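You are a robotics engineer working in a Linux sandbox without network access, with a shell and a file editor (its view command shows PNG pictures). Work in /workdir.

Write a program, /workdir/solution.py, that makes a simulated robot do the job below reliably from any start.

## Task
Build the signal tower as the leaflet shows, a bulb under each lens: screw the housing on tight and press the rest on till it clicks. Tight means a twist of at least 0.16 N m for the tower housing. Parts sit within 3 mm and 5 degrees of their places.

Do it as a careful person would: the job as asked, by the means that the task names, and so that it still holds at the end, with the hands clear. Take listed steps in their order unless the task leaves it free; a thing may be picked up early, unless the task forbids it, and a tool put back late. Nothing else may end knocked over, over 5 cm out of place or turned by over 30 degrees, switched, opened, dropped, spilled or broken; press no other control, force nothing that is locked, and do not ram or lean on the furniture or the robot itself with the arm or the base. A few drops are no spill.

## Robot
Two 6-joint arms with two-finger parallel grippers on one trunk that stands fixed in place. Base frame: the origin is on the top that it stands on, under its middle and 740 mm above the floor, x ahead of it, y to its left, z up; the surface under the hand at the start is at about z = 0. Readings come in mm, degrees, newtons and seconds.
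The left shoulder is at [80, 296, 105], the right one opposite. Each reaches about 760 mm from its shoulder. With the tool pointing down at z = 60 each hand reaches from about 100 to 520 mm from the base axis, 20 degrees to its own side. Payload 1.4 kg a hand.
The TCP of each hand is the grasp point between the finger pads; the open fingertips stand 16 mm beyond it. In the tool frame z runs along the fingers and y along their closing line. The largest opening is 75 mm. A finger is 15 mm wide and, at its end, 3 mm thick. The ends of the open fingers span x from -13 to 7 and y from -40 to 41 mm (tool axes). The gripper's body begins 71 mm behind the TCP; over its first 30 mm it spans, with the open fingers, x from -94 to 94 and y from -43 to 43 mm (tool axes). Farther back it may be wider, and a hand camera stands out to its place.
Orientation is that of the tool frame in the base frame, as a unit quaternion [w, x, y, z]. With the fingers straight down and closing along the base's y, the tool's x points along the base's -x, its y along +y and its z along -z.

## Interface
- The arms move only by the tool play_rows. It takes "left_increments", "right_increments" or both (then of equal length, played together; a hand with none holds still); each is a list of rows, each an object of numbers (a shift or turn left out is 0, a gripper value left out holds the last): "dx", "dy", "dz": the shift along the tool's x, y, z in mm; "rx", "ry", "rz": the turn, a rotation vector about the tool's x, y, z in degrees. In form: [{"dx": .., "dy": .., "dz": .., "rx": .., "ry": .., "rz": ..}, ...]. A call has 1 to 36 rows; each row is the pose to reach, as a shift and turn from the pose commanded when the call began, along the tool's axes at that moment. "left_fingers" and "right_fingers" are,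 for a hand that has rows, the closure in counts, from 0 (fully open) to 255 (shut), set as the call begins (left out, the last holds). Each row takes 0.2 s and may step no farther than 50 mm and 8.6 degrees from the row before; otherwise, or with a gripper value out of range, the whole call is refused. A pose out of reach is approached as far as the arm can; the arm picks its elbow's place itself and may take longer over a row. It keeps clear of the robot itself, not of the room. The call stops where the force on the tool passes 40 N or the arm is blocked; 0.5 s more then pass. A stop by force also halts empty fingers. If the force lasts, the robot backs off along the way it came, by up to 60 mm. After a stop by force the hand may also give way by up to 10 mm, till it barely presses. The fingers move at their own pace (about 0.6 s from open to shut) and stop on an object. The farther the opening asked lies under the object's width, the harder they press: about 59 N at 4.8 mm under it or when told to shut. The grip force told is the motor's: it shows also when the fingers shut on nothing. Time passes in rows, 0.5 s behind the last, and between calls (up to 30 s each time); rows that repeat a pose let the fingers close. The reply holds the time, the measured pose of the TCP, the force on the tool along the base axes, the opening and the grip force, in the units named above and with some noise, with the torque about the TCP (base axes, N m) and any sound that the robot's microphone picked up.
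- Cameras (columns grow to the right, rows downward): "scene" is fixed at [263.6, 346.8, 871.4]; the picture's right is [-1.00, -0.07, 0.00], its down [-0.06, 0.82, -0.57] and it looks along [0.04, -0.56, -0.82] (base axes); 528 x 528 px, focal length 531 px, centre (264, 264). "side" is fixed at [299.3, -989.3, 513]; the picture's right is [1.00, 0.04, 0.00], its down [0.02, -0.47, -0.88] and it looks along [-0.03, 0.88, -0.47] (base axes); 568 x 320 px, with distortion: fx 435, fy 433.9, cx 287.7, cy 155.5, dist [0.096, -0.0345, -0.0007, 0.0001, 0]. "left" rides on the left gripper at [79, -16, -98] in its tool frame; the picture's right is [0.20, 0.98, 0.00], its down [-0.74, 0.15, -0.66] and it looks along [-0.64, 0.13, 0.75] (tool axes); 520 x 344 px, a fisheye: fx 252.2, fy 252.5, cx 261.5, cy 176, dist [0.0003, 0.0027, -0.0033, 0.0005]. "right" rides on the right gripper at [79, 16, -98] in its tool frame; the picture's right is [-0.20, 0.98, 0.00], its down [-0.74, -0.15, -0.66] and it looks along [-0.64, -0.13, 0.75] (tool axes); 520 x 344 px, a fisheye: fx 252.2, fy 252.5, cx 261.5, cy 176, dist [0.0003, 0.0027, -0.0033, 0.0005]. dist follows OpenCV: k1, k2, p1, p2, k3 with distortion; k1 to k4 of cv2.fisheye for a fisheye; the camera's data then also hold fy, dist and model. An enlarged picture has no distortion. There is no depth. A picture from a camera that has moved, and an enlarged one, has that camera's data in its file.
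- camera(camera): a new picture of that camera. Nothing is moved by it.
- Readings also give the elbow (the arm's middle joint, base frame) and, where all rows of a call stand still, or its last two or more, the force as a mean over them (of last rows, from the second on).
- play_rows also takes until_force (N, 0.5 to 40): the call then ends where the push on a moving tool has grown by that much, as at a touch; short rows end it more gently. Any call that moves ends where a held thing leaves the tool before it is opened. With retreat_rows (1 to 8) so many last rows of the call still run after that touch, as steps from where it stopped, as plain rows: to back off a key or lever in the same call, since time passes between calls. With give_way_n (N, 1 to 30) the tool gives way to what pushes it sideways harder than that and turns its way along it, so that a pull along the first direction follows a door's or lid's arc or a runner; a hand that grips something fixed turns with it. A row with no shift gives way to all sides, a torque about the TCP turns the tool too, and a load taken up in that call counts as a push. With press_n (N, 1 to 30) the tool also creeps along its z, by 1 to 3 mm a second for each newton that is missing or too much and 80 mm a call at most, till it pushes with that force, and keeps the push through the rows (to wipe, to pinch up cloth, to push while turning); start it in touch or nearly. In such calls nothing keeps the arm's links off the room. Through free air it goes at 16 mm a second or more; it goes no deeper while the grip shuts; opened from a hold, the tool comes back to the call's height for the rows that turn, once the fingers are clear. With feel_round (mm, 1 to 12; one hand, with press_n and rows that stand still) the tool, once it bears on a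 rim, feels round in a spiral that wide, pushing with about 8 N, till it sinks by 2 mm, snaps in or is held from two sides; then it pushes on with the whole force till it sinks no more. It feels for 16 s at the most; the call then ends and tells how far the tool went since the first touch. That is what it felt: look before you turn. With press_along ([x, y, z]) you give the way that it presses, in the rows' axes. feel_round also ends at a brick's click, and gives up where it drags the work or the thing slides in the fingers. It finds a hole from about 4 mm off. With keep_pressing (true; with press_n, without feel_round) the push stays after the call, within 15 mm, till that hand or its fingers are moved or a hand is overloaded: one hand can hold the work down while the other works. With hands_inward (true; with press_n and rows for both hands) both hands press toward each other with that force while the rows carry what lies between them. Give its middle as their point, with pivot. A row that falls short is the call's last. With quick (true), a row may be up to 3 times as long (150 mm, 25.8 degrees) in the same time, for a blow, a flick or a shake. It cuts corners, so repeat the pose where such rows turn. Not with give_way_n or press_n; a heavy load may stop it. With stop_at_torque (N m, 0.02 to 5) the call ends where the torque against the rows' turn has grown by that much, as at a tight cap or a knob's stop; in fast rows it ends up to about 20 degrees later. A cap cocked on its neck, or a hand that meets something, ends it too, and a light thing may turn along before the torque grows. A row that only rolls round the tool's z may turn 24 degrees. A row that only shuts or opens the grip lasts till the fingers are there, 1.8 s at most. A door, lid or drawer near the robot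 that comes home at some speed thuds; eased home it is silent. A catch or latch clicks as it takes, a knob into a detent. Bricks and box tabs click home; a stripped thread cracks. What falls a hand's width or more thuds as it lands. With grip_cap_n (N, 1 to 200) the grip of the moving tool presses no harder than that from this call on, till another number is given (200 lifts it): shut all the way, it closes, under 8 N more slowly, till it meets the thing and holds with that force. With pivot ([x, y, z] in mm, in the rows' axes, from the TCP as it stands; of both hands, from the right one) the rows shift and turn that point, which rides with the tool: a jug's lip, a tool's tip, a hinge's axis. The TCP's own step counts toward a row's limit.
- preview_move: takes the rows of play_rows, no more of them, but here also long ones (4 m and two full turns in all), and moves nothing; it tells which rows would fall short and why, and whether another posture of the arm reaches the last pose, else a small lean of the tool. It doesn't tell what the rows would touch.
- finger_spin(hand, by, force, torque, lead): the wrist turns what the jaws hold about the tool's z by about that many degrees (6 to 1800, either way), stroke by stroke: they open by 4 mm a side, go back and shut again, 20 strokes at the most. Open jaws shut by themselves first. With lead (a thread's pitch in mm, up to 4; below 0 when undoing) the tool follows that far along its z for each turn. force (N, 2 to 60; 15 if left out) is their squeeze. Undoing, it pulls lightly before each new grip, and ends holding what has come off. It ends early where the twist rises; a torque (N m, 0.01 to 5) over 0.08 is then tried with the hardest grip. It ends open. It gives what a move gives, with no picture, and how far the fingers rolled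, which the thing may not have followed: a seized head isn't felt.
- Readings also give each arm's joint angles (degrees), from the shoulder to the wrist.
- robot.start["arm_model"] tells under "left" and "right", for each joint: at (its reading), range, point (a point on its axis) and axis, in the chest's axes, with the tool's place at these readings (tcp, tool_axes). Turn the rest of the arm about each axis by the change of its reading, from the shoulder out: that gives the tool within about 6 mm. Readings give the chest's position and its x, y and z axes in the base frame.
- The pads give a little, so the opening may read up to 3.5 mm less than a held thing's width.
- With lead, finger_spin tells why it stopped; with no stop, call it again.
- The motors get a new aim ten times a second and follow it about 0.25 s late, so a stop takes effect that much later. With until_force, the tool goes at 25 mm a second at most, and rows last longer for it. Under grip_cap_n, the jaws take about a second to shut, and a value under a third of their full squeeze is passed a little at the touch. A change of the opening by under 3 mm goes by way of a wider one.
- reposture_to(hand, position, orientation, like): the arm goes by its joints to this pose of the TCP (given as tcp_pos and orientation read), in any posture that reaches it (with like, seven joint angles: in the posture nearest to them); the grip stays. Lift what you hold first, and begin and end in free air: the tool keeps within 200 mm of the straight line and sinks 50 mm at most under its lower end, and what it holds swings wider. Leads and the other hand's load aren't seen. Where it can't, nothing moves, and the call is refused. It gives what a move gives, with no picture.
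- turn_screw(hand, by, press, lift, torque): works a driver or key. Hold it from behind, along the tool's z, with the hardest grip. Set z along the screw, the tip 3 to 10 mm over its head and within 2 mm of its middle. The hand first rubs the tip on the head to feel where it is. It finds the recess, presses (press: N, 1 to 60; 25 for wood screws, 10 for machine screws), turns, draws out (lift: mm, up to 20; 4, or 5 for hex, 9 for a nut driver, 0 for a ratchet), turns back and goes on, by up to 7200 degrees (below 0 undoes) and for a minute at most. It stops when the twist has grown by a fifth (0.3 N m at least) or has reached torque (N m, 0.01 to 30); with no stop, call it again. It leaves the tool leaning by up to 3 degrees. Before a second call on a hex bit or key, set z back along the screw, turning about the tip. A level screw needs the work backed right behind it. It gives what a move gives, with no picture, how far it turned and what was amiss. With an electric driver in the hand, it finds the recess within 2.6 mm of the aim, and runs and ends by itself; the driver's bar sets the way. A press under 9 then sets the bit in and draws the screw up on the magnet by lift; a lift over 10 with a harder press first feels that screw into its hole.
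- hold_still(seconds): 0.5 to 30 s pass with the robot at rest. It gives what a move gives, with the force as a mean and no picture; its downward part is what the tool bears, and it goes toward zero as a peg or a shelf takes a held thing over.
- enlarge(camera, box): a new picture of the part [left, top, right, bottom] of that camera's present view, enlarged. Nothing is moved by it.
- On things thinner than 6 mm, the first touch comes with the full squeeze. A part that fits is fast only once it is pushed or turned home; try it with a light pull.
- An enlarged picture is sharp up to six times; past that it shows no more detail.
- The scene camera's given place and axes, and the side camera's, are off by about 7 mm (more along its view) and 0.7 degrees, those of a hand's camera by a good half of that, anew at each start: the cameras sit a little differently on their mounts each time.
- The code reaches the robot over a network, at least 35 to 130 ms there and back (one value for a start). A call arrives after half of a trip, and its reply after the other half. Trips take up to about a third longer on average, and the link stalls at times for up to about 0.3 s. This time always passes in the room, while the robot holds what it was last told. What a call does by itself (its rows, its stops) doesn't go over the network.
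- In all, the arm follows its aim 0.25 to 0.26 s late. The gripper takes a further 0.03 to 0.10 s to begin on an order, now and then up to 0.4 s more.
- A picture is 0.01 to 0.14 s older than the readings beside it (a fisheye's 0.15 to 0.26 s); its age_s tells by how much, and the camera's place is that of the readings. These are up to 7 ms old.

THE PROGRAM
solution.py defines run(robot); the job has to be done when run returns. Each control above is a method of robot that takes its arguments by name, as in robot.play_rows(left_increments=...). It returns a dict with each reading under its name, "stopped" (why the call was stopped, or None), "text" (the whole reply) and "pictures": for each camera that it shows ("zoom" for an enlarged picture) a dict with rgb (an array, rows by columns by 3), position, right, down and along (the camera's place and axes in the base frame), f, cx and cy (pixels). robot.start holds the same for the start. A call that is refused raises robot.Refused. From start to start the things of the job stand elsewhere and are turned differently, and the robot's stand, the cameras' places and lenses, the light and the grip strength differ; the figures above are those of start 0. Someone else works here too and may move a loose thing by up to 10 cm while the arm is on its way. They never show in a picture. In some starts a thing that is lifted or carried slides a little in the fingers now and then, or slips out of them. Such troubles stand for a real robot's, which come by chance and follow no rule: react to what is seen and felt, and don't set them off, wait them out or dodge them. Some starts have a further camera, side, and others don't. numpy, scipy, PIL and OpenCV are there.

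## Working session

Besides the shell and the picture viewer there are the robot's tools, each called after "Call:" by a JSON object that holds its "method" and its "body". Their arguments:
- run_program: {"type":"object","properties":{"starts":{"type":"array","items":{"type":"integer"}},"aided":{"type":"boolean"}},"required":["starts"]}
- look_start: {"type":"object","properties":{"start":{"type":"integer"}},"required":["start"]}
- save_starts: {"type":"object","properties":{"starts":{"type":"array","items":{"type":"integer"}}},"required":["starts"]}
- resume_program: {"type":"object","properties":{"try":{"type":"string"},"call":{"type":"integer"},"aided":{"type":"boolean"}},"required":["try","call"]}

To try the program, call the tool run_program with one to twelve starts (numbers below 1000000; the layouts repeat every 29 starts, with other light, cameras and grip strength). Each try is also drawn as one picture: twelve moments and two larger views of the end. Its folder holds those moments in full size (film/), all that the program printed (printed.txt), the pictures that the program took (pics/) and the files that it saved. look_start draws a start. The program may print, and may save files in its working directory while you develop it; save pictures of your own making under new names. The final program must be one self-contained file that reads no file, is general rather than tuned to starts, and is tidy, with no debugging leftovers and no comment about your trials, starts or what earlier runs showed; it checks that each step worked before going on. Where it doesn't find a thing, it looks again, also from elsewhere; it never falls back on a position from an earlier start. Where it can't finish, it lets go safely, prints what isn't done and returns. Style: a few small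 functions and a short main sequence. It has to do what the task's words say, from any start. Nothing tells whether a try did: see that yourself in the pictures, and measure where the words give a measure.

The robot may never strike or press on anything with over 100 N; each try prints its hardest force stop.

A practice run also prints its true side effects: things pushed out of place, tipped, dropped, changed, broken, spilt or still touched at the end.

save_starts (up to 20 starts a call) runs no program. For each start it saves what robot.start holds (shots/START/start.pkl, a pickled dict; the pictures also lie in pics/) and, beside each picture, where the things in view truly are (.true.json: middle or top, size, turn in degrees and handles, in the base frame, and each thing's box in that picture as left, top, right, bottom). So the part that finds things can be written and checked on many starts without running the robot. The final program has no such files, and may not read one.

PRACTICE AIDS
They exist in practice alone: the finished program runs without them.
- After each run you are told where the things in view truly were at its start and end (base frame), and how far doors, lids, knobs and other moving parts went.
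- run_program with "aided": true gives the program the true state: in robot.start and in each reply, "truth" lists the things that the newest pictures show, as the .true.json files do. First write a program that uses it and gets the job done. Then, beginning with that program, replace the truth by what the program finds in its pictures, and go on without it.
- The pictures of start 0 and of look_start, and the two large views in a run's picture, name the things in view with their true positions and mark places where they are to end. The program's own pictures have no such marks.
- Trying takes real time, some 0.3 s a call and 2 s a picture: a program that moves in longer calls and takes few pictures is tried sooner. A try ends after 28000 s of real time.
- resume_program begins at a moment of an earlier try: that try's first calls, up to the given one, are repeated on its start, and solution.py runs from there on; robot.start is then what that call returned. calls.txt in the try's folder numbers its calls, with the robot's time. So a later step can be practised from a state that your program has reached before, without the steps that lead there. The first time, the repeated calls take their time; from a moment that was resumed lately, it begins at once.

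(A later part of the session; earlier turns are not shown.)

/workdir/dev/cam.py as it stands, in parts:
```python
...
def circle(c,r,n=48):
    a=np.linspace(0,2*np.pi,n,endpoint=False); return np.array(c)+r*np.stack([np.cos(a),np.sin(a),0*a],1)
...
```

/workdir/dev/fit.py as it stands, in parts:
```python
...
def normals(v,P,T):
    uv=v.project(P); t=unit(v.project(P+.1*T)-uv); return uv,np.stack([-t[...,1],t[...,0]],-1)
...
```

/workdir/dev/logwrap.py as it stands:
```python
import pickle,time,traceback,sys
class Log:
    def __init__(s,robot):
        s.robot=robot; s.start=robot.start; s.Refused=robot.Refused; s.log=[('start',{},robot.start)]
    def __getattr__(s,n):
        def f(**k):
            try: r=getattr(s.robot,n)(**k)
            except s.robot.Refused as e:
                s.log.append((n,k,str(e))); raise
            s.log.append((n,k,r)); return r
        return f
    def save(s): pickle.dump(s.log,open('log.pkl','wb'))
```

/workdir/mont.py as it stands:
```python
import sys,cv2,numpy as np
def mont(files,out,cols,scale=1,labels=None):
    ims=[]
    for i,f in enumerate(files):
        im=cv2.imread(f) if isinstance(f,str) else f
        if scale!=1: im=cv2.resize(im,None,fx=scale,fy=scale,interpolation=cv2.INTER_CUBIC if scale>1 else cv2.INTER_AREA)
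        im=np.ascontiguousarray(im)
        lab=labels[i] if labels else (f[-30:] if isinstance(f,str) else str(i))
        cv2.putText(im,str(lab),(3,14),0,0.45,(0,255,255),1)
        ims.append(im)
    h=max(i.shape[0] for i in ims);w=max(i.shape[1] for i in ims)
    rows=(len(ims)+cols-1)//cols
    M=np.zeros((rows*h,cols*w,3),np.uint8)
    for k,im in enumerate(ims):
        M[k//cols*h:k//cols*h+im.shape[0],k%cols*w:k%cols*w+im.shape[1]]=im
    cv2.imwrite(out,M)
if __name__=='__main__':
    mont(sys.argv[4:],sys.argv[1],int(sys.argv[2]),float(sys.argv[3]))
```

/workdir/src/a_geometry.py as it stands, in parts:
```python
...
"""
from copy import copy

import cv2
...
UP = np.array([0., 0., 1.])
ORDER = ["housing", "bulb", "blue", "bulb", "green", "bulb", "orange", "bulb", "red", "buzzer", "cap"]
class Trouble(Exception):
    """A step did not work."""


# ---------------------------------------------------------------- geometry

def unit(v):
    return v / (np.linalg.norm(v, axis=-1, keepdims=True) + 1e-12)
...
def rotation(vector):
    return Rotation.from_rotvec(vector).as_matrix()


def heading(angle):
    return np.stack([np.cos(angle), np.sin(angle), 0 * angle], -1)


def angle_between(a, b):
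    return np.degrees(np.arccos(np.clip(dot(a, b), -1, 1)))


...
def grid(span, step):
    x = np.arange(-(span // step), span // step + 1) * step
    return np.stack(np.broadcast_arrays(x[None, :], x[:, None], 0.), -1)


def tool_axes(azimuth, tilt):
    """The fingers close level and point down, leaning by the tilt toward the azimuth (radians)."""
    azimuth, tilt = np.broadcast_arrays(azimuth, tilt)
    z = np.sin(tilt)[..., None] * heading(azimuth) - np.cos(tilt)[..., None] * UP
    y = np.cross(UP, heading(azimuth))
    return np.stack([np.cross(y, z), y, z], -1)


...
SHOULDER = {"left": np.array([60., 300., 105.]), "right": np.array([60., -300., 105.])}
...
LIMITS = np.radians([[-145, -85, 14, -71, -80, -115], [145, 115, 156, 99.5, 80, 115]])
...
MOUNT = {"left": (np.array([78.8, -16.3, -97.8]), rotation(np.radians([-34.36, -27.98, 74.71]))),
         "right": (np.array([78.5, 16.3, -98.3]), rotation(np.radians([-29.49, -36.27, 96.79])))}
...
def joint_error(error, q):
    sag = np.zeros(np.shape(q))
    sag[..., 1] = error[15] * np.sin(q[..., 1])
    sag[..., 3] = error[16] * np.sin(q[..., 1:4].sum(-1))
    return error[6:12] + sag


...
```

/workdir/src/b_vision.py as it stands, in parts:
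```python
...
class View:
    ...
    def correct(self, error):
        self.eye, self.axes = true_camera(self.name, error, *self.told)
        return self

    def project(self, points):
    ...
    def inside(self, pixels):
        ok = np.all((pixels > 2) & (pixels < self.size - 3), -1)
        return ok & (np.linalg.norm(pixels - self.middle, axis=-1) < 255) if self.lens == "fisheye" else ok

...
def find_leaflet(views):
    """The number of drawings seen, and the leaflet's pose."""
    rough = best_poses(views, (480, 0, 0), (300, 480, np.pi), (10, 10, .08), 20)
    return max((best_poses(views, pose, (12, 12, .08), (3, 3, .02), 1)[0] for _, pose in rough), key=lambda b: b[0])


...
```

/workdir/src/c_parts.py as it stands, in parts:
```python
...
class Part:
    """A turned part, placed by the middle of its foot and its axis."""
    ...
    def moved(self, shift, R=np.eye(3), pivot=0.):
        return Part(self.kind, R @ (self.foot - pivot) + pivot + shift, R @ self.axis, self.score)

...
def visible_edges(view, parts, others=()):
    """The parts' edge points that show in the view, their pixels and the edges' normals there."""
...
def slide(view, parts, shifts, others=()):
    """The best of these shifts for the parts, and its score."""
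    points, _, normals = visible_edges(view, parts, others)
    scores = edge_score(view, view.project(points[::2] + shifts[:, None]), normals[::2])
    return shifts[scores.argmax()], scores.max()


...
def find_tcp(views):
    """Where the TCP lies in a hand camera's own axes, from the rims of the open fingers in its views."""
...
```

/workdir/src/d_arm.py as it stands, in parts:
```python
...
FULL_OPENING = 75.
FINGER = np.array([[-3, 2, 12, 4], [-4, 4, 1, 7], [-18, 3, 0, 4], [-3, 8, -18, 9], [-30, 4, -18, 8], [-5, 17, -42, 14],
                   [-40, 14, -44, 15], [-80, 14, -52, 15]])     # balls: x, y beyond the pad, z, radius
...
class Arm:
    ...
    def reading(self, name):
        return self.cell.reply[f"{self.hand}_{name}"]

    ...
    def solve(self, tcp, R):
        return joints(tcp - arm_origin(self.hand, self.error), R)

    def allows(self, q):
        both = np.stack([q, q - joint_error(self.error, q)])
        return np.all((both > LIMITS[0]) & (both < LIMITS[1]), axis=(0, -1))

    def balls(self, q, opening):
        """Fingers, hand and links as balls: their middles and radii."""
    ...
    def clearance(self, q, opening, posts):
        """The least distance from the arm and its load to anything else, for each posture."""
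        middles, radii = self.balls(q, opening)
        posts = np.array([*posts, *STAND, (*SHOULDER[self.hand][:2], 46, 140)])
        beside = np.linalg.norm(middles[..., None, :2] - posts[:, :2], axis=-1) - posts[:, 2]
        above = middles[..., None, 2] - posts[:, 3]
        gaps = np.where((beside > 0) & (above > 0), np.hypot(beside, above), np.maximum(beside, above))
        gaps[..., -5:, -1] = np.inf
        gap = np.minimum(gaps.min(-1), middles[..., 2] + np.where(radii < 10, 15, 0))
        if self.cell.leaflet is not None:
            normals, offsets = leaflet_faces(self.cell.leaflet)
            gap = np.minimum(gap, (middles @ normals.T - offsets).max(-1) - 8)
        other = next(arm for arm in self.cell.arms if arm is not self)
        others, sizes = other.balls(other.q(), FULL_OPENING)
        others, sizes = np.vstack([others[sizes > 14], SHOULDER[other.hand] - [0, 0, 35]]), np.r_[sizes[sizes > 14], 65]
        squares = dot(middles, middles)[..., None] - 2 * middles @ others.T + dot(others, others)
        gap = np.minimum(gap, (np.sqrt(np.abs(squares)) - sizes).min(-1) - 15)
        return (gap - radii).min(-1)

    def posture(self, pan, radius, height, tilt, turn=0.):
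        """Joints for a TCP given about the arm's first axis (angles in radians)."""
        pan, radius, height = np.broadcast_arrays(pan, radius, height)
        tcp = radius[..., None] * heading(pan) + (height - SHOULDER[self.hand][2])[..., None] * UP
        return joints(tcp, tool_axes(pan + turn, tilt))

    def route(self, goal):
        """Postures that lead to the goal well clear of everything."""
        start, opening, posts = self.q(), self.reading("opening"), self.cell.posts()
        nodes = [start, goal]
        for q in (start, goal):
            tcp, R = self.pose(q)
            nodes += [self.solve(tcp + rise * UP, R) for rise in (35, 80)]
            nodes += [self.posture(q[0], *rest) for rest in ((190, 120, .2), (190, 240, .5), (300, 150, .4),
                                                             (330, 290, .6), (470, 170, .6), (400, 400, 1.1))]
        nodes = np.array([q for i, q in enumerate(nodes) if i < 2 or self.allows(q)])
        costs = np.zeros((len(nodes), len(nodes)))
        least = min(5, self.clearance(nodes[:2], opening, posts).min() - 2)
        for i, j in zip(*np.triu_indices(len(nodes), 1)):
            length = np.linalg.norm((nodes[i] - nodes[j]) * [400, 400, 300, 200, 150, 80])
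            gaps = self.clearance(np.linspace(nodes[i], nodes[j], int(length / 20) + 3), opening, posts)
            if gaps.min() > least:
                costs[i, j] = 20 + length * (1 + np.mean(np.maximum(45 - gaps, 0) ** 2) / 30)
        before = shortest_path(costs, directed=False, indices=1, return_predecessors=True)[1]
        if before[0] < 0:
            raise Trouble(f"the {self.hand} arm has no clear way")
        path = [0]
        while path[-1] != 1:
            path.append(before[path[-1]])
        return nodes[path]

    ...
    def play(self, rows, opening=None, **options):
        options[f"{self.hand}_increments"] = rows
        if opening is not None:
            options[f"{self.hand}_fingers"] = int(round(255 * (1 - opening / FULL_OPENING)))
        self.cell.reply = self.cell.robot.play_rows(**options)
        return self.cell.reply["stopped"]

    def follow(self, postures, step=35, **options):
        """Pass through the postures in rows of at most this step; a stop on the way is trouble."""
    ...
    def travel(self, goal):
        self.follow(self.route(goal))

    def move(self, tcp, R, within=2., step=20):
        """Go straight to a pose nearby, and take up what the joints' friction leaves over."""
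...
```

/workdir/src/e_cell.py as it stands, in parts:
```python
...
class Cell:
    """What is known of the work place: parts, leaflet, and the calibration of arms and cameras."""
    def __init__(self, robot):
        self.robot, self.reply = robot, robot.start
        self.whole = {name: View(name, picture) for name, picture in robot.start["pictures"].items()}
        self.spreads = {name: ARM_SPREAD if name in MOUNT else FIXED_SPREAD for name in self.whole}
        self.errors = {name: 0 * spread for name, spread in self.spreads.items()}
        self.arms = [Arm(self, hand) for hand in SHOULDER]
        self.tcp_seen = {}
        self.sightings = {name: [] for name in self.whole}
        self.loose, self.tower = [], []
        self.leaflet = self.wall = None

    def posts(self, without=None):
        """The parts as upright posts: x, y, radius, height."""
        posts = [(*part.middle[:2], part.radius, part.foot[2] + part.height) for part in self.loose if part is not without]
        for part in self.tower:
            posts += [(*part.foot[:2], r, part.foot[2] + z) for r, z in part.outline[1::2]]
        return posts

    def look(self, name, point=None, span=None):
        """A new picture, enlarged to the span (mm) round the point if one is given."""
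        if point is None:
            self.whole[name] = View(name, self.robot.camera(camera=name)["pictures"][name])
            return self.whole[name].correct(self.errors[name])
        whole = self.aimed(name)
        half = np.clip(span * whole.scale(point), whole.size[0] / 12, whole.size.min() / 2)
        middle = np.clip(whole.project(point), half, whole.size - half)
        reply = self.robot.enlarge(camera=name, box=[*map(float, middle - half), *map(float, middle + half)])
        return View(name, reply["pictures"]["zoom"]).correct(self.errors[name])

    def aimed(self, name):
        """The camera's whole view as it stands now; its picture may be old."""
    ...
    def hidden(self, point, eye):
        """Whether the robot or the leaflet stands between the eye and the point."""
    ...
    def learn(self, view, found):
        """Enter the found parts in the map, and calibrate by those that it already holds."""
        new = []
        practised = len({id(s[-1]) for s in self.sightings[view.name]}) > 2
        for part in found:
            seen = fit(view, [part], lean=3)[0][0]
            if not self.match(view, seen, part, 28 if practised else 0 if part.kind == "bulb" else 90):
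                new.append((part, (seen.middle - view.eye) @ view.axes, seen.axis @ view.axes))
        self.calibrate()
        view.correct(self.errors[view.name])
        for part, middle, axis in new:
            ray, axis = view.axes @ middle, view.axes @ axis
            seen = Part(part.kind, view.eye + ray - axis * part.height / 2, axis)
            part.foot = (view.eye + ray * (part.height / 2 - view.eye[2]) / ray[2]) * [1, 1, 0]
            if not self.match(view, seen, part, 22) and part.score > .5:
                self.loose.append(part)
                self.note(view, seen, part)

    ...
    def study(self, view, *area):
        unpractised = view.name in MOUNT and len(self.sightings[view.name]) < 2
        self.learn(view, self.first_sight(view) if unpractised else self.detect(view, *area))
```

```bash
cd /workdir; python3 - <<'E'
p='/workdir/src/e_cell.py'; s=open(p).read()
s=s.replace("and part.score > .5:","and part.score > .68:")
s=s.replace('''    def look(self, name''','''    def missing(self):
        return Counter(["base", *ORDER]) - Counter(part.kind for part in self.loose + self.tower)

    def place_leaflet(self, views):
        """Enter the leaflet, and the wall that stands some way behind it."""
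        score, pose = find_leaflet([view.correct(self.errors[view.name]) for view in views])
        print("leaflet", score, pose)
        if score > 4.5:
            back = np.cross(UP, heading(pose[2]))
            reached = [(middles @ back + radii).max() for middles, radii in self.first_balls]
            self.leaflet, self.wall = pose, (back, max(back[:2] @ pose[:2] + 260, *reached) + 10)

    def look(self, name''')
s=s.replace('''        self.leaflet = self.wall = None
''','''        self.leaflet = self.wall = None
        self.first_balls = [arm.balls(arm.q(), FULL_OPENING) for arm in self.arms]
''')
open(p,'w').write(s)
p='/workdir/src/a_geometry.py'; s=open(p).read()
s=s.replace("from copy import copy\n","from collections import Counter\nfrom copy import copy\n")
open(p,'w').write(s)
p='/workdir/src/d_arm.py'; s=open(p).read()
s=s.replace('''            gap = np.minimum(gap, (middles @ normals.T - offsets).max(-1) - 8)
''','''            gap = np.minimum(gap, (middles @ normals.T - offsets).max(-1) - 8)
            gap = np.minimum(gap, self.cell.wall[1] - middles @ self.cell.wall[0])
''')
s=s.replace('''    def allows(self, q):
        both = np.stack([q, q - joint_error(self.error, q)])
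        return np.all((both > LIMITS[0]) & (both < LIMITS[1]), axis=(0, -1))
''','''    def leeway(self, q):
        """Degrees to the nearest joint limit."""
        both = np.stack([q, q - joint_error(self.error, q)])
        return np.degrees(np.minimum(both - LIMITS[0], LIMITS[1] - both).min(axis=(0, -1)))
''')
s=s.replace("self.allows(q)])","self.leeway(q) > 0])")
s=s.replace("FINGER = np.array([[-3, 2, 12, 4], [-4, 4, 1, 7], [-18, 3, 0, 4],","FINGER = np.array([[1, 2, 12, 4], [-1, 4, 1, 7], [-16, 3, -2, 4],")
open(p,'w').write(s)
E
cat > src/f_task.py <<'E'

# ---------------------------------------------------------------- looking round

def lookouts(arm, radius, height, tilt):
    """Go in turn to the postures of a sweep round the arm's first axis that are free."""
    inward = -np.sign(SHOULDER[arm.hand][1])
    for pan in np.radians([40, 80, 0, -40, -75]) * inward:
        q = arm.posture(pan, radius, height, tilt)
        if arm.leeway(q) > 0 and arm.clearance(q, FULL_OPENING, arm.cell.posts()) > 15:
            with suppress(NoWay):
                arm.travel(q)
                yield


def comb(cell, name):
    """Go through a camera's view in enlarged pieces while a part is missing."""
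    whole = cell.aimed(name)
    places = (grid(800, 50) + [350, 0, 10]).reshape(-1, 3)
    reach = np.min([np.linalg.norm(places - shoulder, axis=1) for shoulder in SHOULDER.values()], 0)
    places = places[whole.inside(whole.project(places)) & (places[:, 0] > -10) & (reach < 820)]
    places = places[np.linalg.norm(places - whole.eye, axis=1) < 3 * whole.focal[0] + 300 * (name not in MOUNT) * 3]
    places = np.array([place for place in places if not cell.hidden(place, whole.eye)])
    while len(places) > 3 and cell.missing():
        neighbours = (np.linalg.norm(places[:, None] - places, axis=-1) < 150).sum(1)
        best = np.argmax(neighbours * np.exp(-np.linalg.norm(places - [350, 0, 0], axis=1) / 500))
        view = cell.look(name, places[best], 170)
        cell.study(view)
        covered = np.all(np.abs(view.project(places) / view.size - .5) < .43, 1)
        places = places[~covered & (np.arange(len(places)) != best)]


def search(cell):
    """Look for the missing parts: with the fixed cameras, then with the hands from near and far."""
    for name in cell.whole:
        if name not in MOUNT and cell.missing():
            comb(cell, name)
    for lookout in ((200, 150, 0.), (400, 200, .45)):
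        for arm in sorted(cell.arms, key=lambda arm: -len(cell.sightings[arm.hand])):
            if cell.missing():
                make_room(cell, arm)
                for _ in lookouts(arm, *lookout):
                    cell.study(cell.look(arm.hand))
                    comb(cell, arm.hand)
                    if not cell.missing():
                        break


def survey(cell):
    """Draw the arms back, calibrate them, and map the leaflet and the parts."""
    views = list(cell.whole.values())
    for arm in cell.arms:
        arm.travel(arm.posture(arm.q()[0], 200, 150, 0.))
        cell.tcp_seen[arm.hand] = find_tcp([cell.whole[arm.hand], cell.look(arm.hand)])
    for name in sorted(cell.whole, key=lambda name: name in MOUNT):
        cell.study(cell.whole[name] if name in MOUNT else cell.look(name))
    cell.place_leaflet(cell.whole.values())
    for arm in cell.arms:
        rest = arm.q()
        for _ in islice(lookouts(arm, 200, 150, 0.), 2):
            views.append(cell.look(arm.hand))
            cell.study(views[-1])
        arm.travel(rest)
    cell.place_leaflet(views)
    search(cell)
    if "base" in cell.missing():
        raise Trouble("the base was not found")
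    cell.tower = [max((part for part in cell.loose if part.kind == "base"), key=lambda part: part.score)]
    cell.loose.remove(cell.tower[0])


def make_room(cell, worker):
    """Park the other arm, drawn back and turned away."""
    arm = next(arm for arm in cell.arms if arm is not worker)
    for pan in np.radians([50, 25, 0, -20]) * np.sign(SHOULDER[arm.hand][1]):
        q = arm.posture(pan, 200, 150, 0.)
        if arm.clearance(q, FULL_OPENING, cell.posts()) > 10 * (pan != 0):
            if np.abs(q - arm.q()).max() > .15:
                arm.travel(q)
            return


# ---------------------------------------------------------------- choosing grips

TIP = np.array([0., 0., 12.])       # the point between the fingertips that a part's axis runs through
GRIP_HEIGHT = {"bulb": 16, "cap": 7, "buzzer": 9}
TILTS = np.radians([22, 28, 15, 35, 8, 0, 42, 50])
AZIMUTHS = np.radians(np.arange(0, 360, 10))


def gape(part):
    return min(2 * part.radius + 22, FULL_OPENING)


def grip_point(part):
    return part.foot + GRIP_HEIGHT.get(part.kind, 12) * UP


def stance(arm, part, tilt, posts, rise):
    """The best way for the hand to come down on a part by this rise: its merit and the tool's axes."""
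    R = tool_axes(AZIMUTHS, tilt)
    q = arm.solve(grip_point(part) - R @ TIP + np.linspace(0, rise, 3)[:, None, None] * UP, R)
    leeway = arm.leeway(q).min(0)
    free = np.flatnonzero(leeway > 0)
    if not len(free):
        return -np.inf, None
    gaps = arm.clearance(q[:, free], gape(part), posts).min(0)
    merits = -40 / np.maximum(gaps, .01) - 15 / leeway[free] - 2 * q[0, free, 5] ** 2
    merits[gaps < 2.5] = -np.inf
    return merits.max(), R[free[merits.argmax()]]


def seat(tower, kind):
    """A part of this kind in its place on top of the tower."""
    top = [part for part in tower if part.kind != "bulb"][-1]
    return Part(kind, top.foot + UP * (top.height - SOCKET_DEPTH if kind == "bulb" else top.outline[1, 1]))


SOCKET_DEPTH = 10.
HOVER = 45.


def fetch(cell, arm, part, tilt):
    """Take a part from the table. False if it is no longer where it was."""
    R = stance(arm, part, tilt, cell.posts(part), part.height + 15)[1]
    above = (part.height + 15) * UP
    arm.follow(arm.route(arm.solve(grip_point(part) - R @ TIP + above, R)), opening=gape(part))
    count = len(cell.sightings[arm.hand])
    cell.study(cell.look(arm.hand, part.middle, 70), part.foot, 80)
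    if not any(s[-1] is part for s in cell.sightings[arm.hand][count:]):
        cell.loose.remove(part)
        return False
    arm.move(grip_point(part) - R @ TIP + above, R, 3)
    arm.move(grip_point(part) - R @ TIP, R, 1.5, 10)
    view = cell.look(arm.hand, part.middle, 55)
    seen, score = fit(view, [part], 5, 2)
    print("  at grip", seen[0].foot - part.foot, seen[0].axis, score, arm.pose()[0] - grip_point(part) + R @ TIP)
    arm.play([{}] * 4, opening=0)
    print("  opening", arm.reading("opening"), arm.reading("gripper_force"))
    tcp, axes = arm.pose()
    arm.held = part.moved(-axes.T @ tcp, axes.T)
    cell.loose.remove(part)
    arm.move(tcp + above, axes, 4)
    inspect_load(cell, arm, cell.look(arm.hand, load(arm).middle, 55))
    return True


def load(arm):
    return arm.held.moved(*arm.pose())


def inspect_load(cell, arm, view, others=()):
    """Measure how the held part sits in the fingers."""
    tcp, R = arm.pose()
    part = load(arm)
    part = part.moved(slide(view, [part], (grid(8, 1).reshape(-1, 3) @ R[:, [0, 2, 1]].T), others)[0])
    (part,), score = fit(view, [part], 4, 5, others)
    arm.held = part.moved(-R.T @ tcp, R.T)
    print("  held", arm.held.foot, arm.held.axis, round(score, 2), arm.reading("opening"))
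    return part
E
python3 - <<'E'
p='/workdir/src/a_geometry.py'; s=open(p).read()
s=s.replace("from copy import copy\n","from contextlib import suppress\nfrom copy import copy\nfrom itertools import islice\n")
s=s.replace('''    """A step did not work."""
''','''    """A step did not work."""


class NoWay(Trouble):
    """An arm cannot get there."""
''')
open(p,'w').write(s)
p='/workdir/src/d_arm.py'; s=open(p).read()
s=s.replace('raise Trouble(f"the {self.hand} arm has no clear way")','raise NoWay(f"the {self.hand} arm has no clear way")')
open(p,'w').write(s)
E
cat > dev/devrun.py <<'E'
import sys,glob,os,pickle,time,traceback,copyreg
os.environ['OMP_NUM_THREADS']='1'
sys.path.insert(0,'/workdir/dev')
for f in sorted(glob.glob('/workdir/src/*.py')): exec(compile(open(f).read(),f,'exec'))
np.set_printoptions(precision=2,suppress=True,linewidth=170)
cv2.setNumThreads(1)
from logwrap import Log
SKIP=('left_','right_','chest','t:','left joints allow','right joints allow')
def extra(r): return [l for l in r['text'].split('\n') if l.strip() and not l.startswith(SKIP)]
def checkpoint(cell,label,base=0):
    r=cell.robot; cell.robot=None
    for v in cell.whole.values(): v.blurred={}
    pickle.dump(cell,open(f'cell_{label}.pkl','wb')); cell.robot=r
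    print('checkpoint',label,'call',base+len(r.log)-1)
def restore(robot,path):
    cell=pickle.load(open('/workdir/runs/'+path,'rb')); cell.robot=robot
    if 'left_tcp_pos' in robot.start: cell.reply=robot.start
    return cell
def show(cell,name='map'):
    print(name,' '.join(f"{p.kind[:4]}({p.foot[0]:.0f},{p.foot[1]:.0f}|{p.score:.2f})" for p in cell.tower+cell.loose))
_n=[0]
def overlay(view,parts,others=(),name=None,sc=1):
    im=cv2.resize(view.rgb[...,::-1],None,fx=sc,fy=sc,interpolation=cv2.INTER_CUBIC)
    _,uv,_=visible_edges(view,parts,others)
    for u in (uv+.5)*sc-.5:
        if np.abs(u).max()<5e3: cv2.circle(im,(int(u[0]*16),int(u[1]*16)),16,(255,0,255),-1,cv2.LINE_AA,4)
    if name: cv2.imwrite(name,im)
    return im
_fit=fit
def fit(view,parts,*a,**k):
    r=_fit(view,parts,*a,**k)
    if a and DRAW:
        _n[0]+=1; overlay(view,r[0],a[2] if len(a)>2 else k.get('others',()),f'fit_{_n[0]:03}.png')
    return r
DRAW=True
E
cat > solution.py <<'E'
import sys; sys.path.insert(0,'/workdir/dev')
from devrun import *
def run(robot):
    robot=Log(robot); cell=Cell(robot)
    try:
        t=time.time()
        survey(cell); show(cell); print(time.time()-t)
        checkpoint(cell,'survey')
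        part=[p for p in cell.loose if p.kind=='housing'][0]
        opts=[(stance(a,part,0.,cell.posts(part),56)[0],a.hand,a) for a in cell.arms]; print([o[:2] for o in opts])
        arm=max(opts)[2]
        make_room(cell,arm)
        print(fetch(cell,arm,part,0.))
        checkpoint(cell,'housing')
    finally: robot.save()
E
```

```text
(no output)
```

Call:
{"method": "run_program", "body": {"starts": [14], "aided": true}}

```text
start 14: the program ran to its end; ended at 89 s after 25 calls; force stops 0; side effects: tower housing is still touched; picture: runs/010_start14/film.png
truly, at the start (base frame, mm): tower housing middle [249.0, 247.0, 21.0], turned -4.0 degrees; led bulb middle [610.0, 313.0, 13.0], turned -157.0 degrees; lens middle [207.0, 48.0, 21.0], turned 125.0 degrees; led bulb middle [445.0, 291.0, 13.0], turned 76.0 degrees; lens middle [503.0, 223.0, 21.0], turned -176.0 degrees; led bulb middle [370.0, 498.0, 13.0], turned -165.0 degrees; lens middle [296.0, 162.0, 21.0], turned 82.0 degrees; led bulb middle [608.0, 258.0, 13.0], turned -22.0 degrees; lens middle [694.0, 341.0, 21.0], turned 160.0 degrees; buzzer middle [264.0, 366.0, 16.0], turned 177.0 degrees; tower cap middle [639.0, 413.0, 10.0], turned -175.0 degrees; leaflet middle [590.0, 37.0, 133.0], turned -138.0 degrees
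truly, at the end (base frame, mm): tower housing middle [250.0, 246.0, 76.0], turned -4.0 degrees; led bulb middle [610.0, 313.0, 13.0], turned -157.0 degrees; lens middle [207.0, 48.0, 21.0], turned 125.0 degrees; led bulb middle [445.0, 291.0, 13.0], turned 76.0 degrees; lens middle [503.0, 223.0, 21.0], turned -176.0 degrees; led bulb middle [370.0, 498.0, 13.0], turned -165.0 degrees; lens middle [296.0, 162.0, 21.0], turned 82.0 degrees; led bulb middle [608.0, 258.0, 13.0], turned -22.0 degrees; lens middle [694.0, 341.0, 21.0], turned 160.0 degrees; buzzer middle [264.0, 366.0, 16.0], turned 177.0 degrees; tower cap middle [639.0, 413.0, 10.0], turned -175.0 degrees; leaflet middle [590.0, 37.0, 133.0], turned -138.0 degrees
leaflet 21.51833262827777 [536.   94.   -2.4]
leaflet 38.37946333340156 [533.  102.   -2.4]
map base(357,213|0.83) cap(642,416|0.93) red(700,342|0.93) gree(508,223|0.91) blue(210,45|0.91) oran(300,161|0.89) hous(253,247|0.85) buzz(268,368|0.84) bulb(373,500|0.78) bulb(616,315|0.78) bulb(449,291|0.77) bulb(614,259|0.74)
106.89575028419495
checkpoint survey call 16
[(np.float64(-3.075191140168011), 'left'), (-inf, 'right')]
  at grip [-1.5   0.25  3.24] [ 0.   -0.01  1.  ] 0.7573894 [-0.38  0.24 -0.61]
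  opening 49.0 52.7
  held [ 1.26 -0.51 20.46] [-0.01 -0.   -1.  ] 0.77 49.0
True
checkpoint housing call 25
```

```bash
cd /workdir; ls runs/010_start14; cat runs/010_start14/calls.txt | tr '\n' ';'; python3 mont.py v/a.png 3 1.2 $(ls runs/010_start14/pics/*zoom.png | tail -3) runs/010_start14/fit_*.png
```

```text
calls.txt
cell_housing.pkl
cell_survey.pkl
film
film.png
fit_001.png
fit_002.png
log.pkl
pics
printed.txt
solution.py
1 3.3 s play_rows;2 3.4 s camera;3 6.5 s play_rows;4 6.6 s camera;5 7.4 s camera;6 9.5 s camera;7 35.8 s play_rows;8 35.9 s camera;9 41.0 s play_rows;10 41.0 s camera;11 49.0 s play_rows;12 51.5 s play_rows;13 51.6 s camera;14 56.4 s play_rows;15 56.5 s camera;16 62.1 s play_rows;17 75.7 s play_rows;18 80.8 s play_rows;19 80.9 s enlarge;20 84.3 s play_rows;21 85.5 s play_rows;22 85.6 s enlarge;23 87.3 s play_rows;24 89.0 s play_rows;25 89.1 s enlarge;
```

View /workdir/v/a.png

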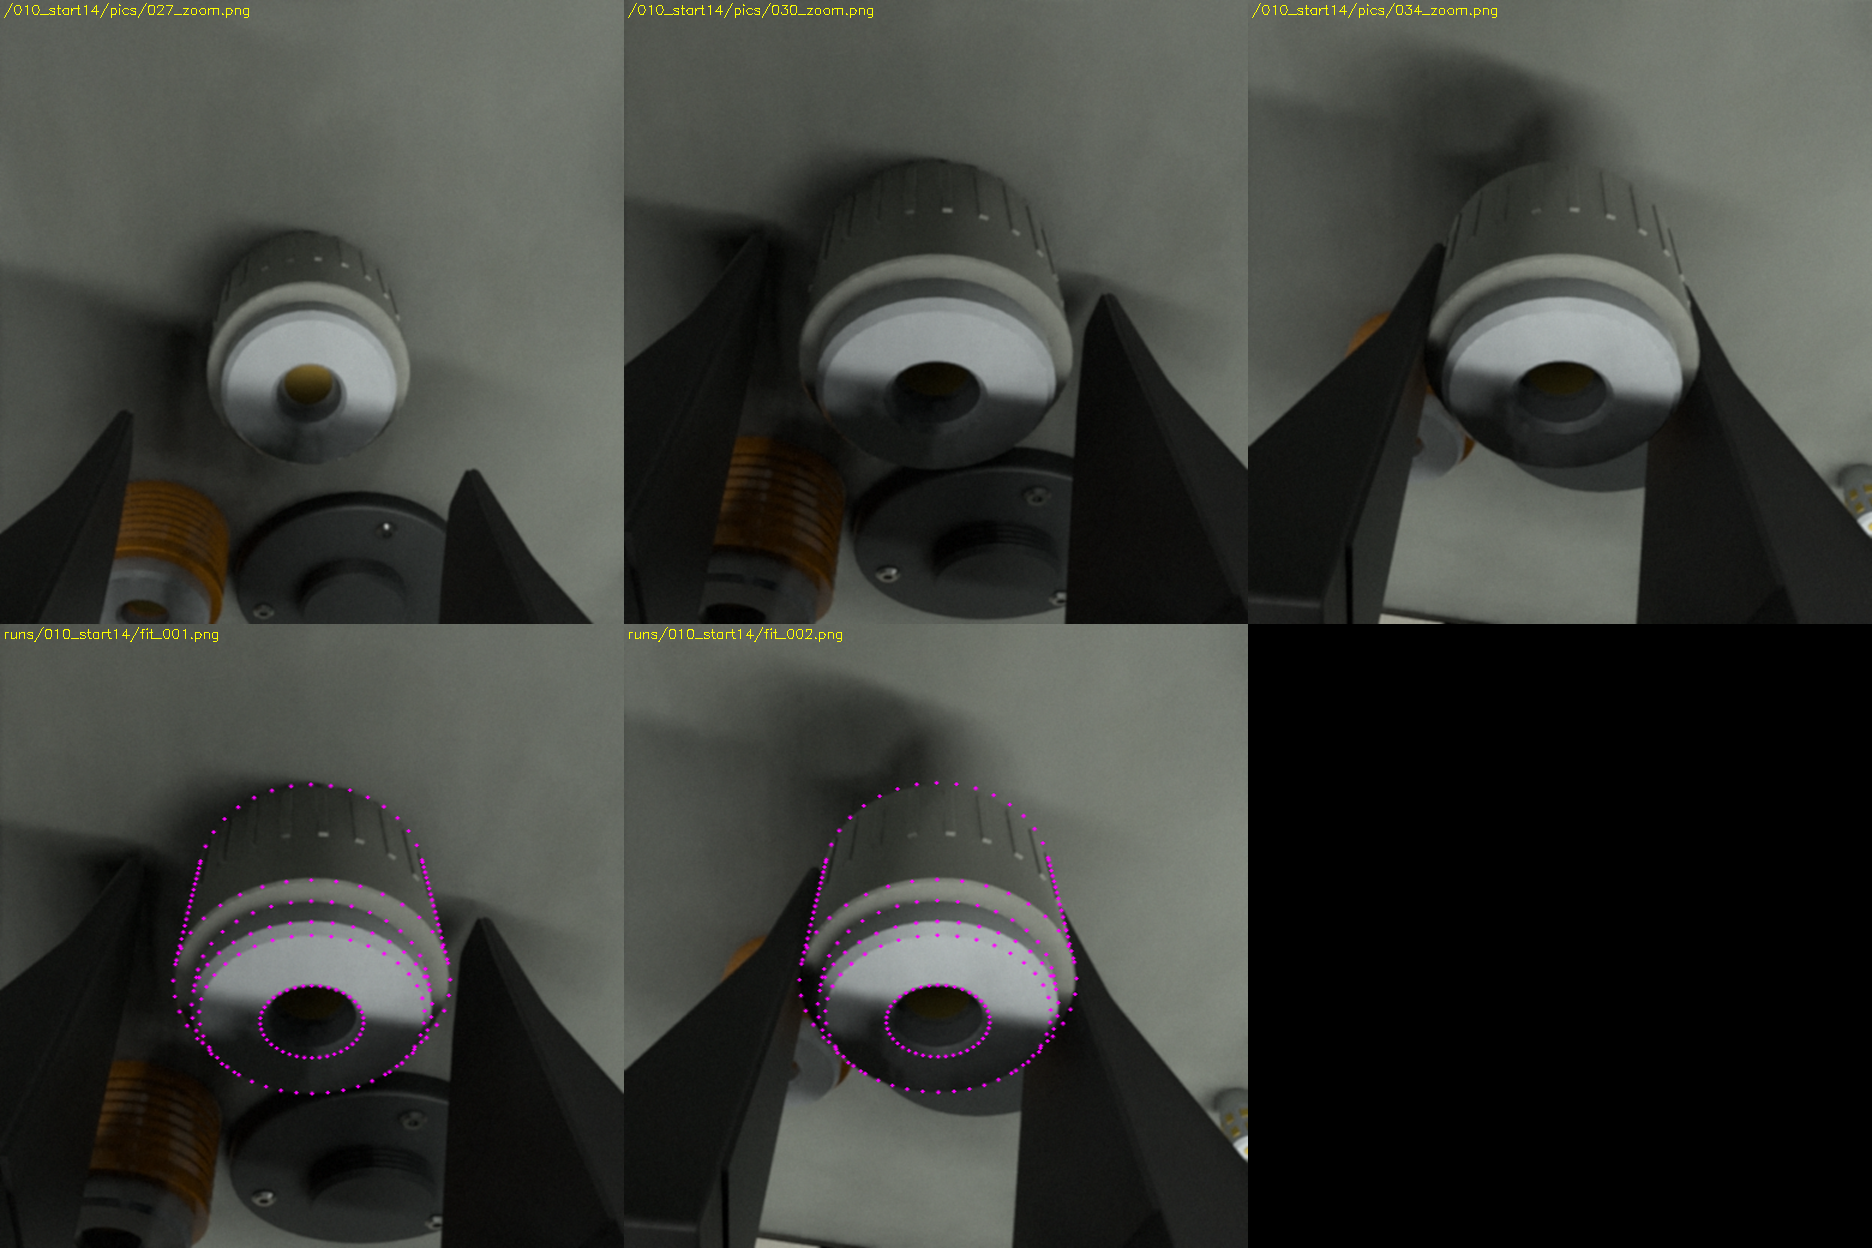

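```bash
cd /workdir; python3 - <<'E'
p='/workdir/src/f_task.py'; s=open(p).read()
s=s.replace('''    return Part(kind, top.foot + UP * (top.height - SOCKET_DEPTH if kind == "bulb" else top.outline[1, 1]))''',
'''    return Part(kind, top.foot + top.axis * (top.height - SOCKET_DEPTH if kind == "bulb" else top.outline[1, 1]), top.axis)''')
s+='''

def upright_at(arm, foot, axis=UP):
    """The tool's pose that brings the held part to this place with the least turn."""
    (tcp, R), part = arm.pose(), load(arm)
    turn = rotation(np.cross(part.axis, axis))
    return foot + turn @ (tcp - part.foot), turn @ R


def carry(cell, arm, target, rise):
    """Bring the held part above its target."""
    tilt = np.arccos(-arm.held.axis[2])
    R = stance(arm, target, tilt, cell.posts(lowered=8), rise)[1]
    if R is None:
        raise NoWay(f"the {arm.hand} hand cannot set the {target.kind} down there")
    R = rotation(np.cross(R @ arm.held.axis, UP)) @ R
    arm.travel(arm.solve(target.foot + rise * UP - R @ arm.held.foot, R))


def see_tower(cell, arm, span=3):
    """Measure the held part and the top of the tower in one picture; gives the seat as seen."""
    top = cell.tower[-2:]
    view = cell.look(arm.hand, (load(arm).middle + top[-1].middle) / 2, 70)
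    part = inspect_load(cell, arm, view, top)
    shift = slide(view, top, grid(span, 1).reshape(-1, 3), [part])[0]
    top, score = fit(view, [p.moved(shift) for p in top], 3, 1, [part])
    print("  tower", top[-1].foot - cell.tower[-1].foot, top[-1].axis, round(score, 2))
    return view, top


def align(cell, arm, gap, within):
    """Steer the held part by sight until it hangs square over its seat, this far above it."""
    for _ in range(6):
        target = seat(see_tower(cell, arm)[1], arm.held.kind)
        miss = target.foot + gap * UP - load(arm).foot
        print("  miss", miss, round(angle_between(load(arm).axis, UP), 1))
        if np.hypot(*miss[:2]) < within and abs(miss[2]) < 2 and angle_between(load(arm).axis, UP) < 1.5:
            return target
        arm.move(*upright_at(arm, target.foot + gap * UP), within / 2, 10)
    return target
'''
open(p,'w').write(s)
p='/workdir/src/e_cell.py'; s=open(p).read()
s=s.replace("def posts(self, without=None):","def posts(self, without=None, lowered=0):")
s=s.replace("r, part.foot[2] + z) for","r, part.foot[2] + z - lowered) for")
open(p,'w').write(s)
p='/workdir/src/f_task.py'; s=open(p).read()
s=s.replace('''    gaps = arm.clearance(q[:, free], gape(part), posts).min(0)
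''','''    held, arm.held = arm.held, None
    gaps = arm.clearance(q[:, free], gape(part), posts).min(0)
    arm.held = held
''').replace("cell.posts(lowered=8)","cell.posts(lowered=12)")
open(p,'w').write(s)
E
cat > solution.py <<'E'
import sys; sys.path.insert(0,'/workdir/dev')
from devrun import *
def rep(cell,arm,what):
    r=cell.reply; print(what,arm.pose()[0],r[arm.hand+'_force'],r[arm.hand+'_ft_torque'],r[arm.hand+'_opening'],r['stopped'],extra(r))
def run(robot):
    robot=Log(robot); cell=restore(robot,'010_start14/cell_housing.pkl'); arm=cell.arms[0]
    try:
        carry(cell,arm,seat(cell.tower,'housing'),30)
        align(cell,arm,25,1.5)
        t=align(cell,arm,15,.7)
        checkpoint(cell,'over',25)
        rep(cell,arm,'before')
        arm.play([{}]*10,press_n=8,feel_round=4); rep(cell,arm,'feel')
        top=see_tower(cell,arm)[1]; print(load(arm).foot-seat(top,'housing').foot)
        checkpoint(cell,'on',25)
        cell.reply=robot.finger_spin(hand='left',by=360,lead=2,torque=.2,force=20); rep(cell,arm,'spin')
        top=see_tower(cell,arm)[1]; print(load(arm).foot-seat(top,'housing').foot)
    finally: robot.save()
E
```

```text
(no output)
```

Call:
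{"method": "resume_program", "body": {"try": "010_start14", "call": 25, "aided": true}}

```text
start 14: the program ran to its end; ended at 187 s after 38 calls; force stops 0; side effects: none; picture: runs/011_start14/film.png
truly, at the start (base frame, mm): tower housing middle [249.0, 247.0, 21.0], turned -4.0 degrees; led bulb middle [610.0, 313.0, 13.0], turned -157.0 degrees; lens middle [207.0, 48.0, 21.0], turned 125.0 degrees; led bulb middle [445.0, 291.0, 13.0], turned 76.0 degrees; lens middle [503.0, 223.0, 21.0], turned -176.0 degrees; led bulb middle [370.0, 498.0, 13.0], turned -165.0 degrees; lens middle [296.0, 162.0, 21.0], turned 82.0 degrees; led bulb middle [608.0, 258.0, 13.0], turned -22.0 degrees; lens middle [694.0, 341.0, 21.0], turned 160.0 degrees; buzzer middle [264.0, 366.0, 16.0], turned 177.0 degrees; tower cap middle [639.0, 413.0, 10.0], turned -175.0 degrees; leaflet middle [590.0, 37.0, 133.0], turned -138.0 degrees
truly, at the end (base frame, mm): tower housing middle [354.0, 212.0, 31.0], turned 29.0 degrees; led bulb middle [610.0, 313.0, 13.0], turned -157.0 degrees; lens middle [207.0, 48.0, 21.0], turned 125.0 degrees; led bulb middle [445.0, 291.0, 13.0], turned 76.0 degrees; lens middle [503.0, 223.0, 21.0], turned -176.0 degrees; led bulb middle [370.0, 498.0, 13.0], turned -165.0 degrees; lens middle [296.0, 160.0, 21.0], turned 83.0 degrees; led bulb middle [608.0, 258.0, 13.0], turned -22.0 degrees; lens middle [694.0, 341.0, 21.0], turned 160.0 degrees; buzzer middle [264.0, 366.0, 16.0], turned 177.0 degrees; tower cap middle [639.0, 413.0, 10.0], turned -175.0 degrees; leaflet middle [590.0, 37.0, 133.0], turned -138.0 degrees
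  held [ 0.72 -0.53 20.66] [-0.  0. -1.] 0.82 49.0
  tower [-0.65 -0.53  1.46] [ 0. -0.  1.] 0.7
  miss [-0.96 -2.02 -4.42] 0.7
  held [ 0.67 -0.88 20.93] [-0.    0.01 -1.  ] 0.82 49.0
  tower [-1.39 -0.37  1.15] [-0.  0.  1.] 0.74
  miss [-0.41  0.84 -0.01] 0.1
  held [ 0.71 -0.84 20.88] [-0.    0.01 -1.  ] 0.81 49.0
  tower [-1.28 -0.27  1.24] [-0.  0.  1.] 0.74
  miss [-0.25  0.87 -9.96] 0.1
  held [ 0.79 -0.61 20.53] [-0.    0.01 -1.  ] 0.8 48.7
  tower [-1.32 -1.83  1.64] [ 0.   -0.01  1.  ] 0.81
  miss [ 0.31 -1.72  0.59] 0.1
  held [ 1.18 -0.62 20.36] [-0.  0. -1.] 0.79 48.7
  tower [-2.88 -1.53  0.86] [-0.    0.01  1.  ] 0.79
  miss [-1.    0.39 -0.56] 0.2
  held [ 0.74 -0.73 20.61] [-0.01  0.   -1.  ] 0.81 48.7
  tower [-1.17 -0.13  1.1 ] [-0. -0.  1.] 0.83
  miss [1.92 1.43 0.32] 0.0
  held [ 0.94 -0.94 20.6 ] [-0.    0.01 -1.  ] 0.8 48.7
  tower [-2.3  -0.42 -1.86] [-0.01 -0.    1.  ] 0.77
  miss [-1.52  0.1  -2.55] 0.1
  held [ 0.58 -0.99 20.56] [-0.  0. -1.] 0.79 48.7
  tower [-1.12 -2.09  1.3 ] [ 0. -0.  1.] 0.84
  miss [ 1.68 -1.77  3.7 ] 0.3
checkpoint over call 59
before [356.15 211.96  45.67] [-0.2, 0.3, 0.0] [-0.04, 0.0, 0.01] 48.7 None []
feel [356.15 211.74  32.5 ] [2.1, 0.7, 6.5] [0.08, 0.13, 0.05] 49.0 None ['the left tool went since the first touch: [0.0, -0.1, -2.6]']
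  held [ 0.11 -1.   17.92] [ 0.01  0.02 -1.  ] 0.8 49.0
  tower [-1.27 -2.89  0.99] [ 0.   -0.01  1.  ] 0.87
[0.5  0.91 5.58]
checkpoint on call 61
spin [356.69 212.98  26.09] [0.5, -0.1, 0.4] [0.01, -0.01, 0.02] 75.0 None ['fingers rolled: 360.0', 'strokes: 4']
  held [ 1.83 -0.64 12.45] [-0.01 -0.   -1.  ] 0.8 75.0
  tower [-0.7  -1.76  1.54] [-0. -0.  1.] 0.81
[-1.01  1.24  4.11]
```

```bash
cd /workdir; cat runs/011_start14/calls.txt | tr '\n' ';' | tail -c 1200; ls runs/011_start14/fit*; python3 mont.py v/a.png 4 0.9 runs/011_start14/fit_0{02,08,10,12,14,16,18,20}.png
```

```text
 camera;3 6.5 s play_rows;4 6.6 s camera;5 7.4 s camera;6 9.5 s camera;7 35.8 s play_rows;8 35.9 s camera;9 41.0 s play_rows;10 41.0 s camera;11 49.0 s play_rows;12 51.5 s play_rows;13 51.6 s camera;14 56.4 s play_rows;15 56.5 s camera;16 62.1 s play_rows;17 75.7 s play_rows;18 80.8 s play_rows;19 80.9 s enlarge;20 84.3 s play_rows;21 85.5 s play_rows;22 85.6 s enlarge;23 87.3 s play_rows;24 89.0 s play_rows;25 89.1 s enlarge;26 92.4 s play_rows;27 92.5 s enlarge;28 93.9 s play_rows;29 94.0 s enlarge;30 94.3 s enlarge;31 95.6 s play_rows;32 96.8 s play_rows;33 98.0 s play_rows;34 99.3 s play_rows;35 99.3 s enlarge;36 100.7 s play_rows;37 101.9 s play_rows;38 103.1 s play_rows;39 104.3 s play_rows;40 104.4 s enlarge;41 105.7 s play_rows;42 106.9 s play_rows;43 108.1 s play_rows;44 109.3 s play_rows;45 109.4 s enlarge;46 110.8 s play_rows;47 112.0 s play_rows;48 113.2 s play_rows;49 114.4 s play_rows;50 114.5 s enlarge;51 115.8 s play_rows;52 117.0 s play_rows;53 118.2 s play_rows;54 119.4 s play_rows;55 119.5 s enlarge;56 120.9 s play_rows;57 122.1 s play_rows;58 123.3 s play_rows;59 124.5 s play_rows;60 142.3 s play_rows;61 142.4 s enlarge;62 186.5 s finger_spin;63 186.6 s enlarge;runs/011_start14/fit_001.png
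runs/011_start14/fit_002.png
runs/011_start14/fit_003.png
runs/011_start14/fit_004.png
runs/011_start14/fit_005.png
runs/011_start14/fit_006.png
runs/011_start14/fit_007.png
runs/011_start14/fit_008.png
runs/011_start14/fit_009.png
runs/011_start14/fit_010.png
runs/011_start14/fit_011.png
runs/011_start14/fit_012.png
runs/011_start14/fit_013.png
runs/011_start14/fit_014.png
runs/011_start14/fit_015.png
runs/011_start14/fit_016.png
runs/011_start14/fit_017.png
runs/011_start14/fit_018.png
runs/011_start14/fit_019.png
runs/011_start14/fit_020.png
```

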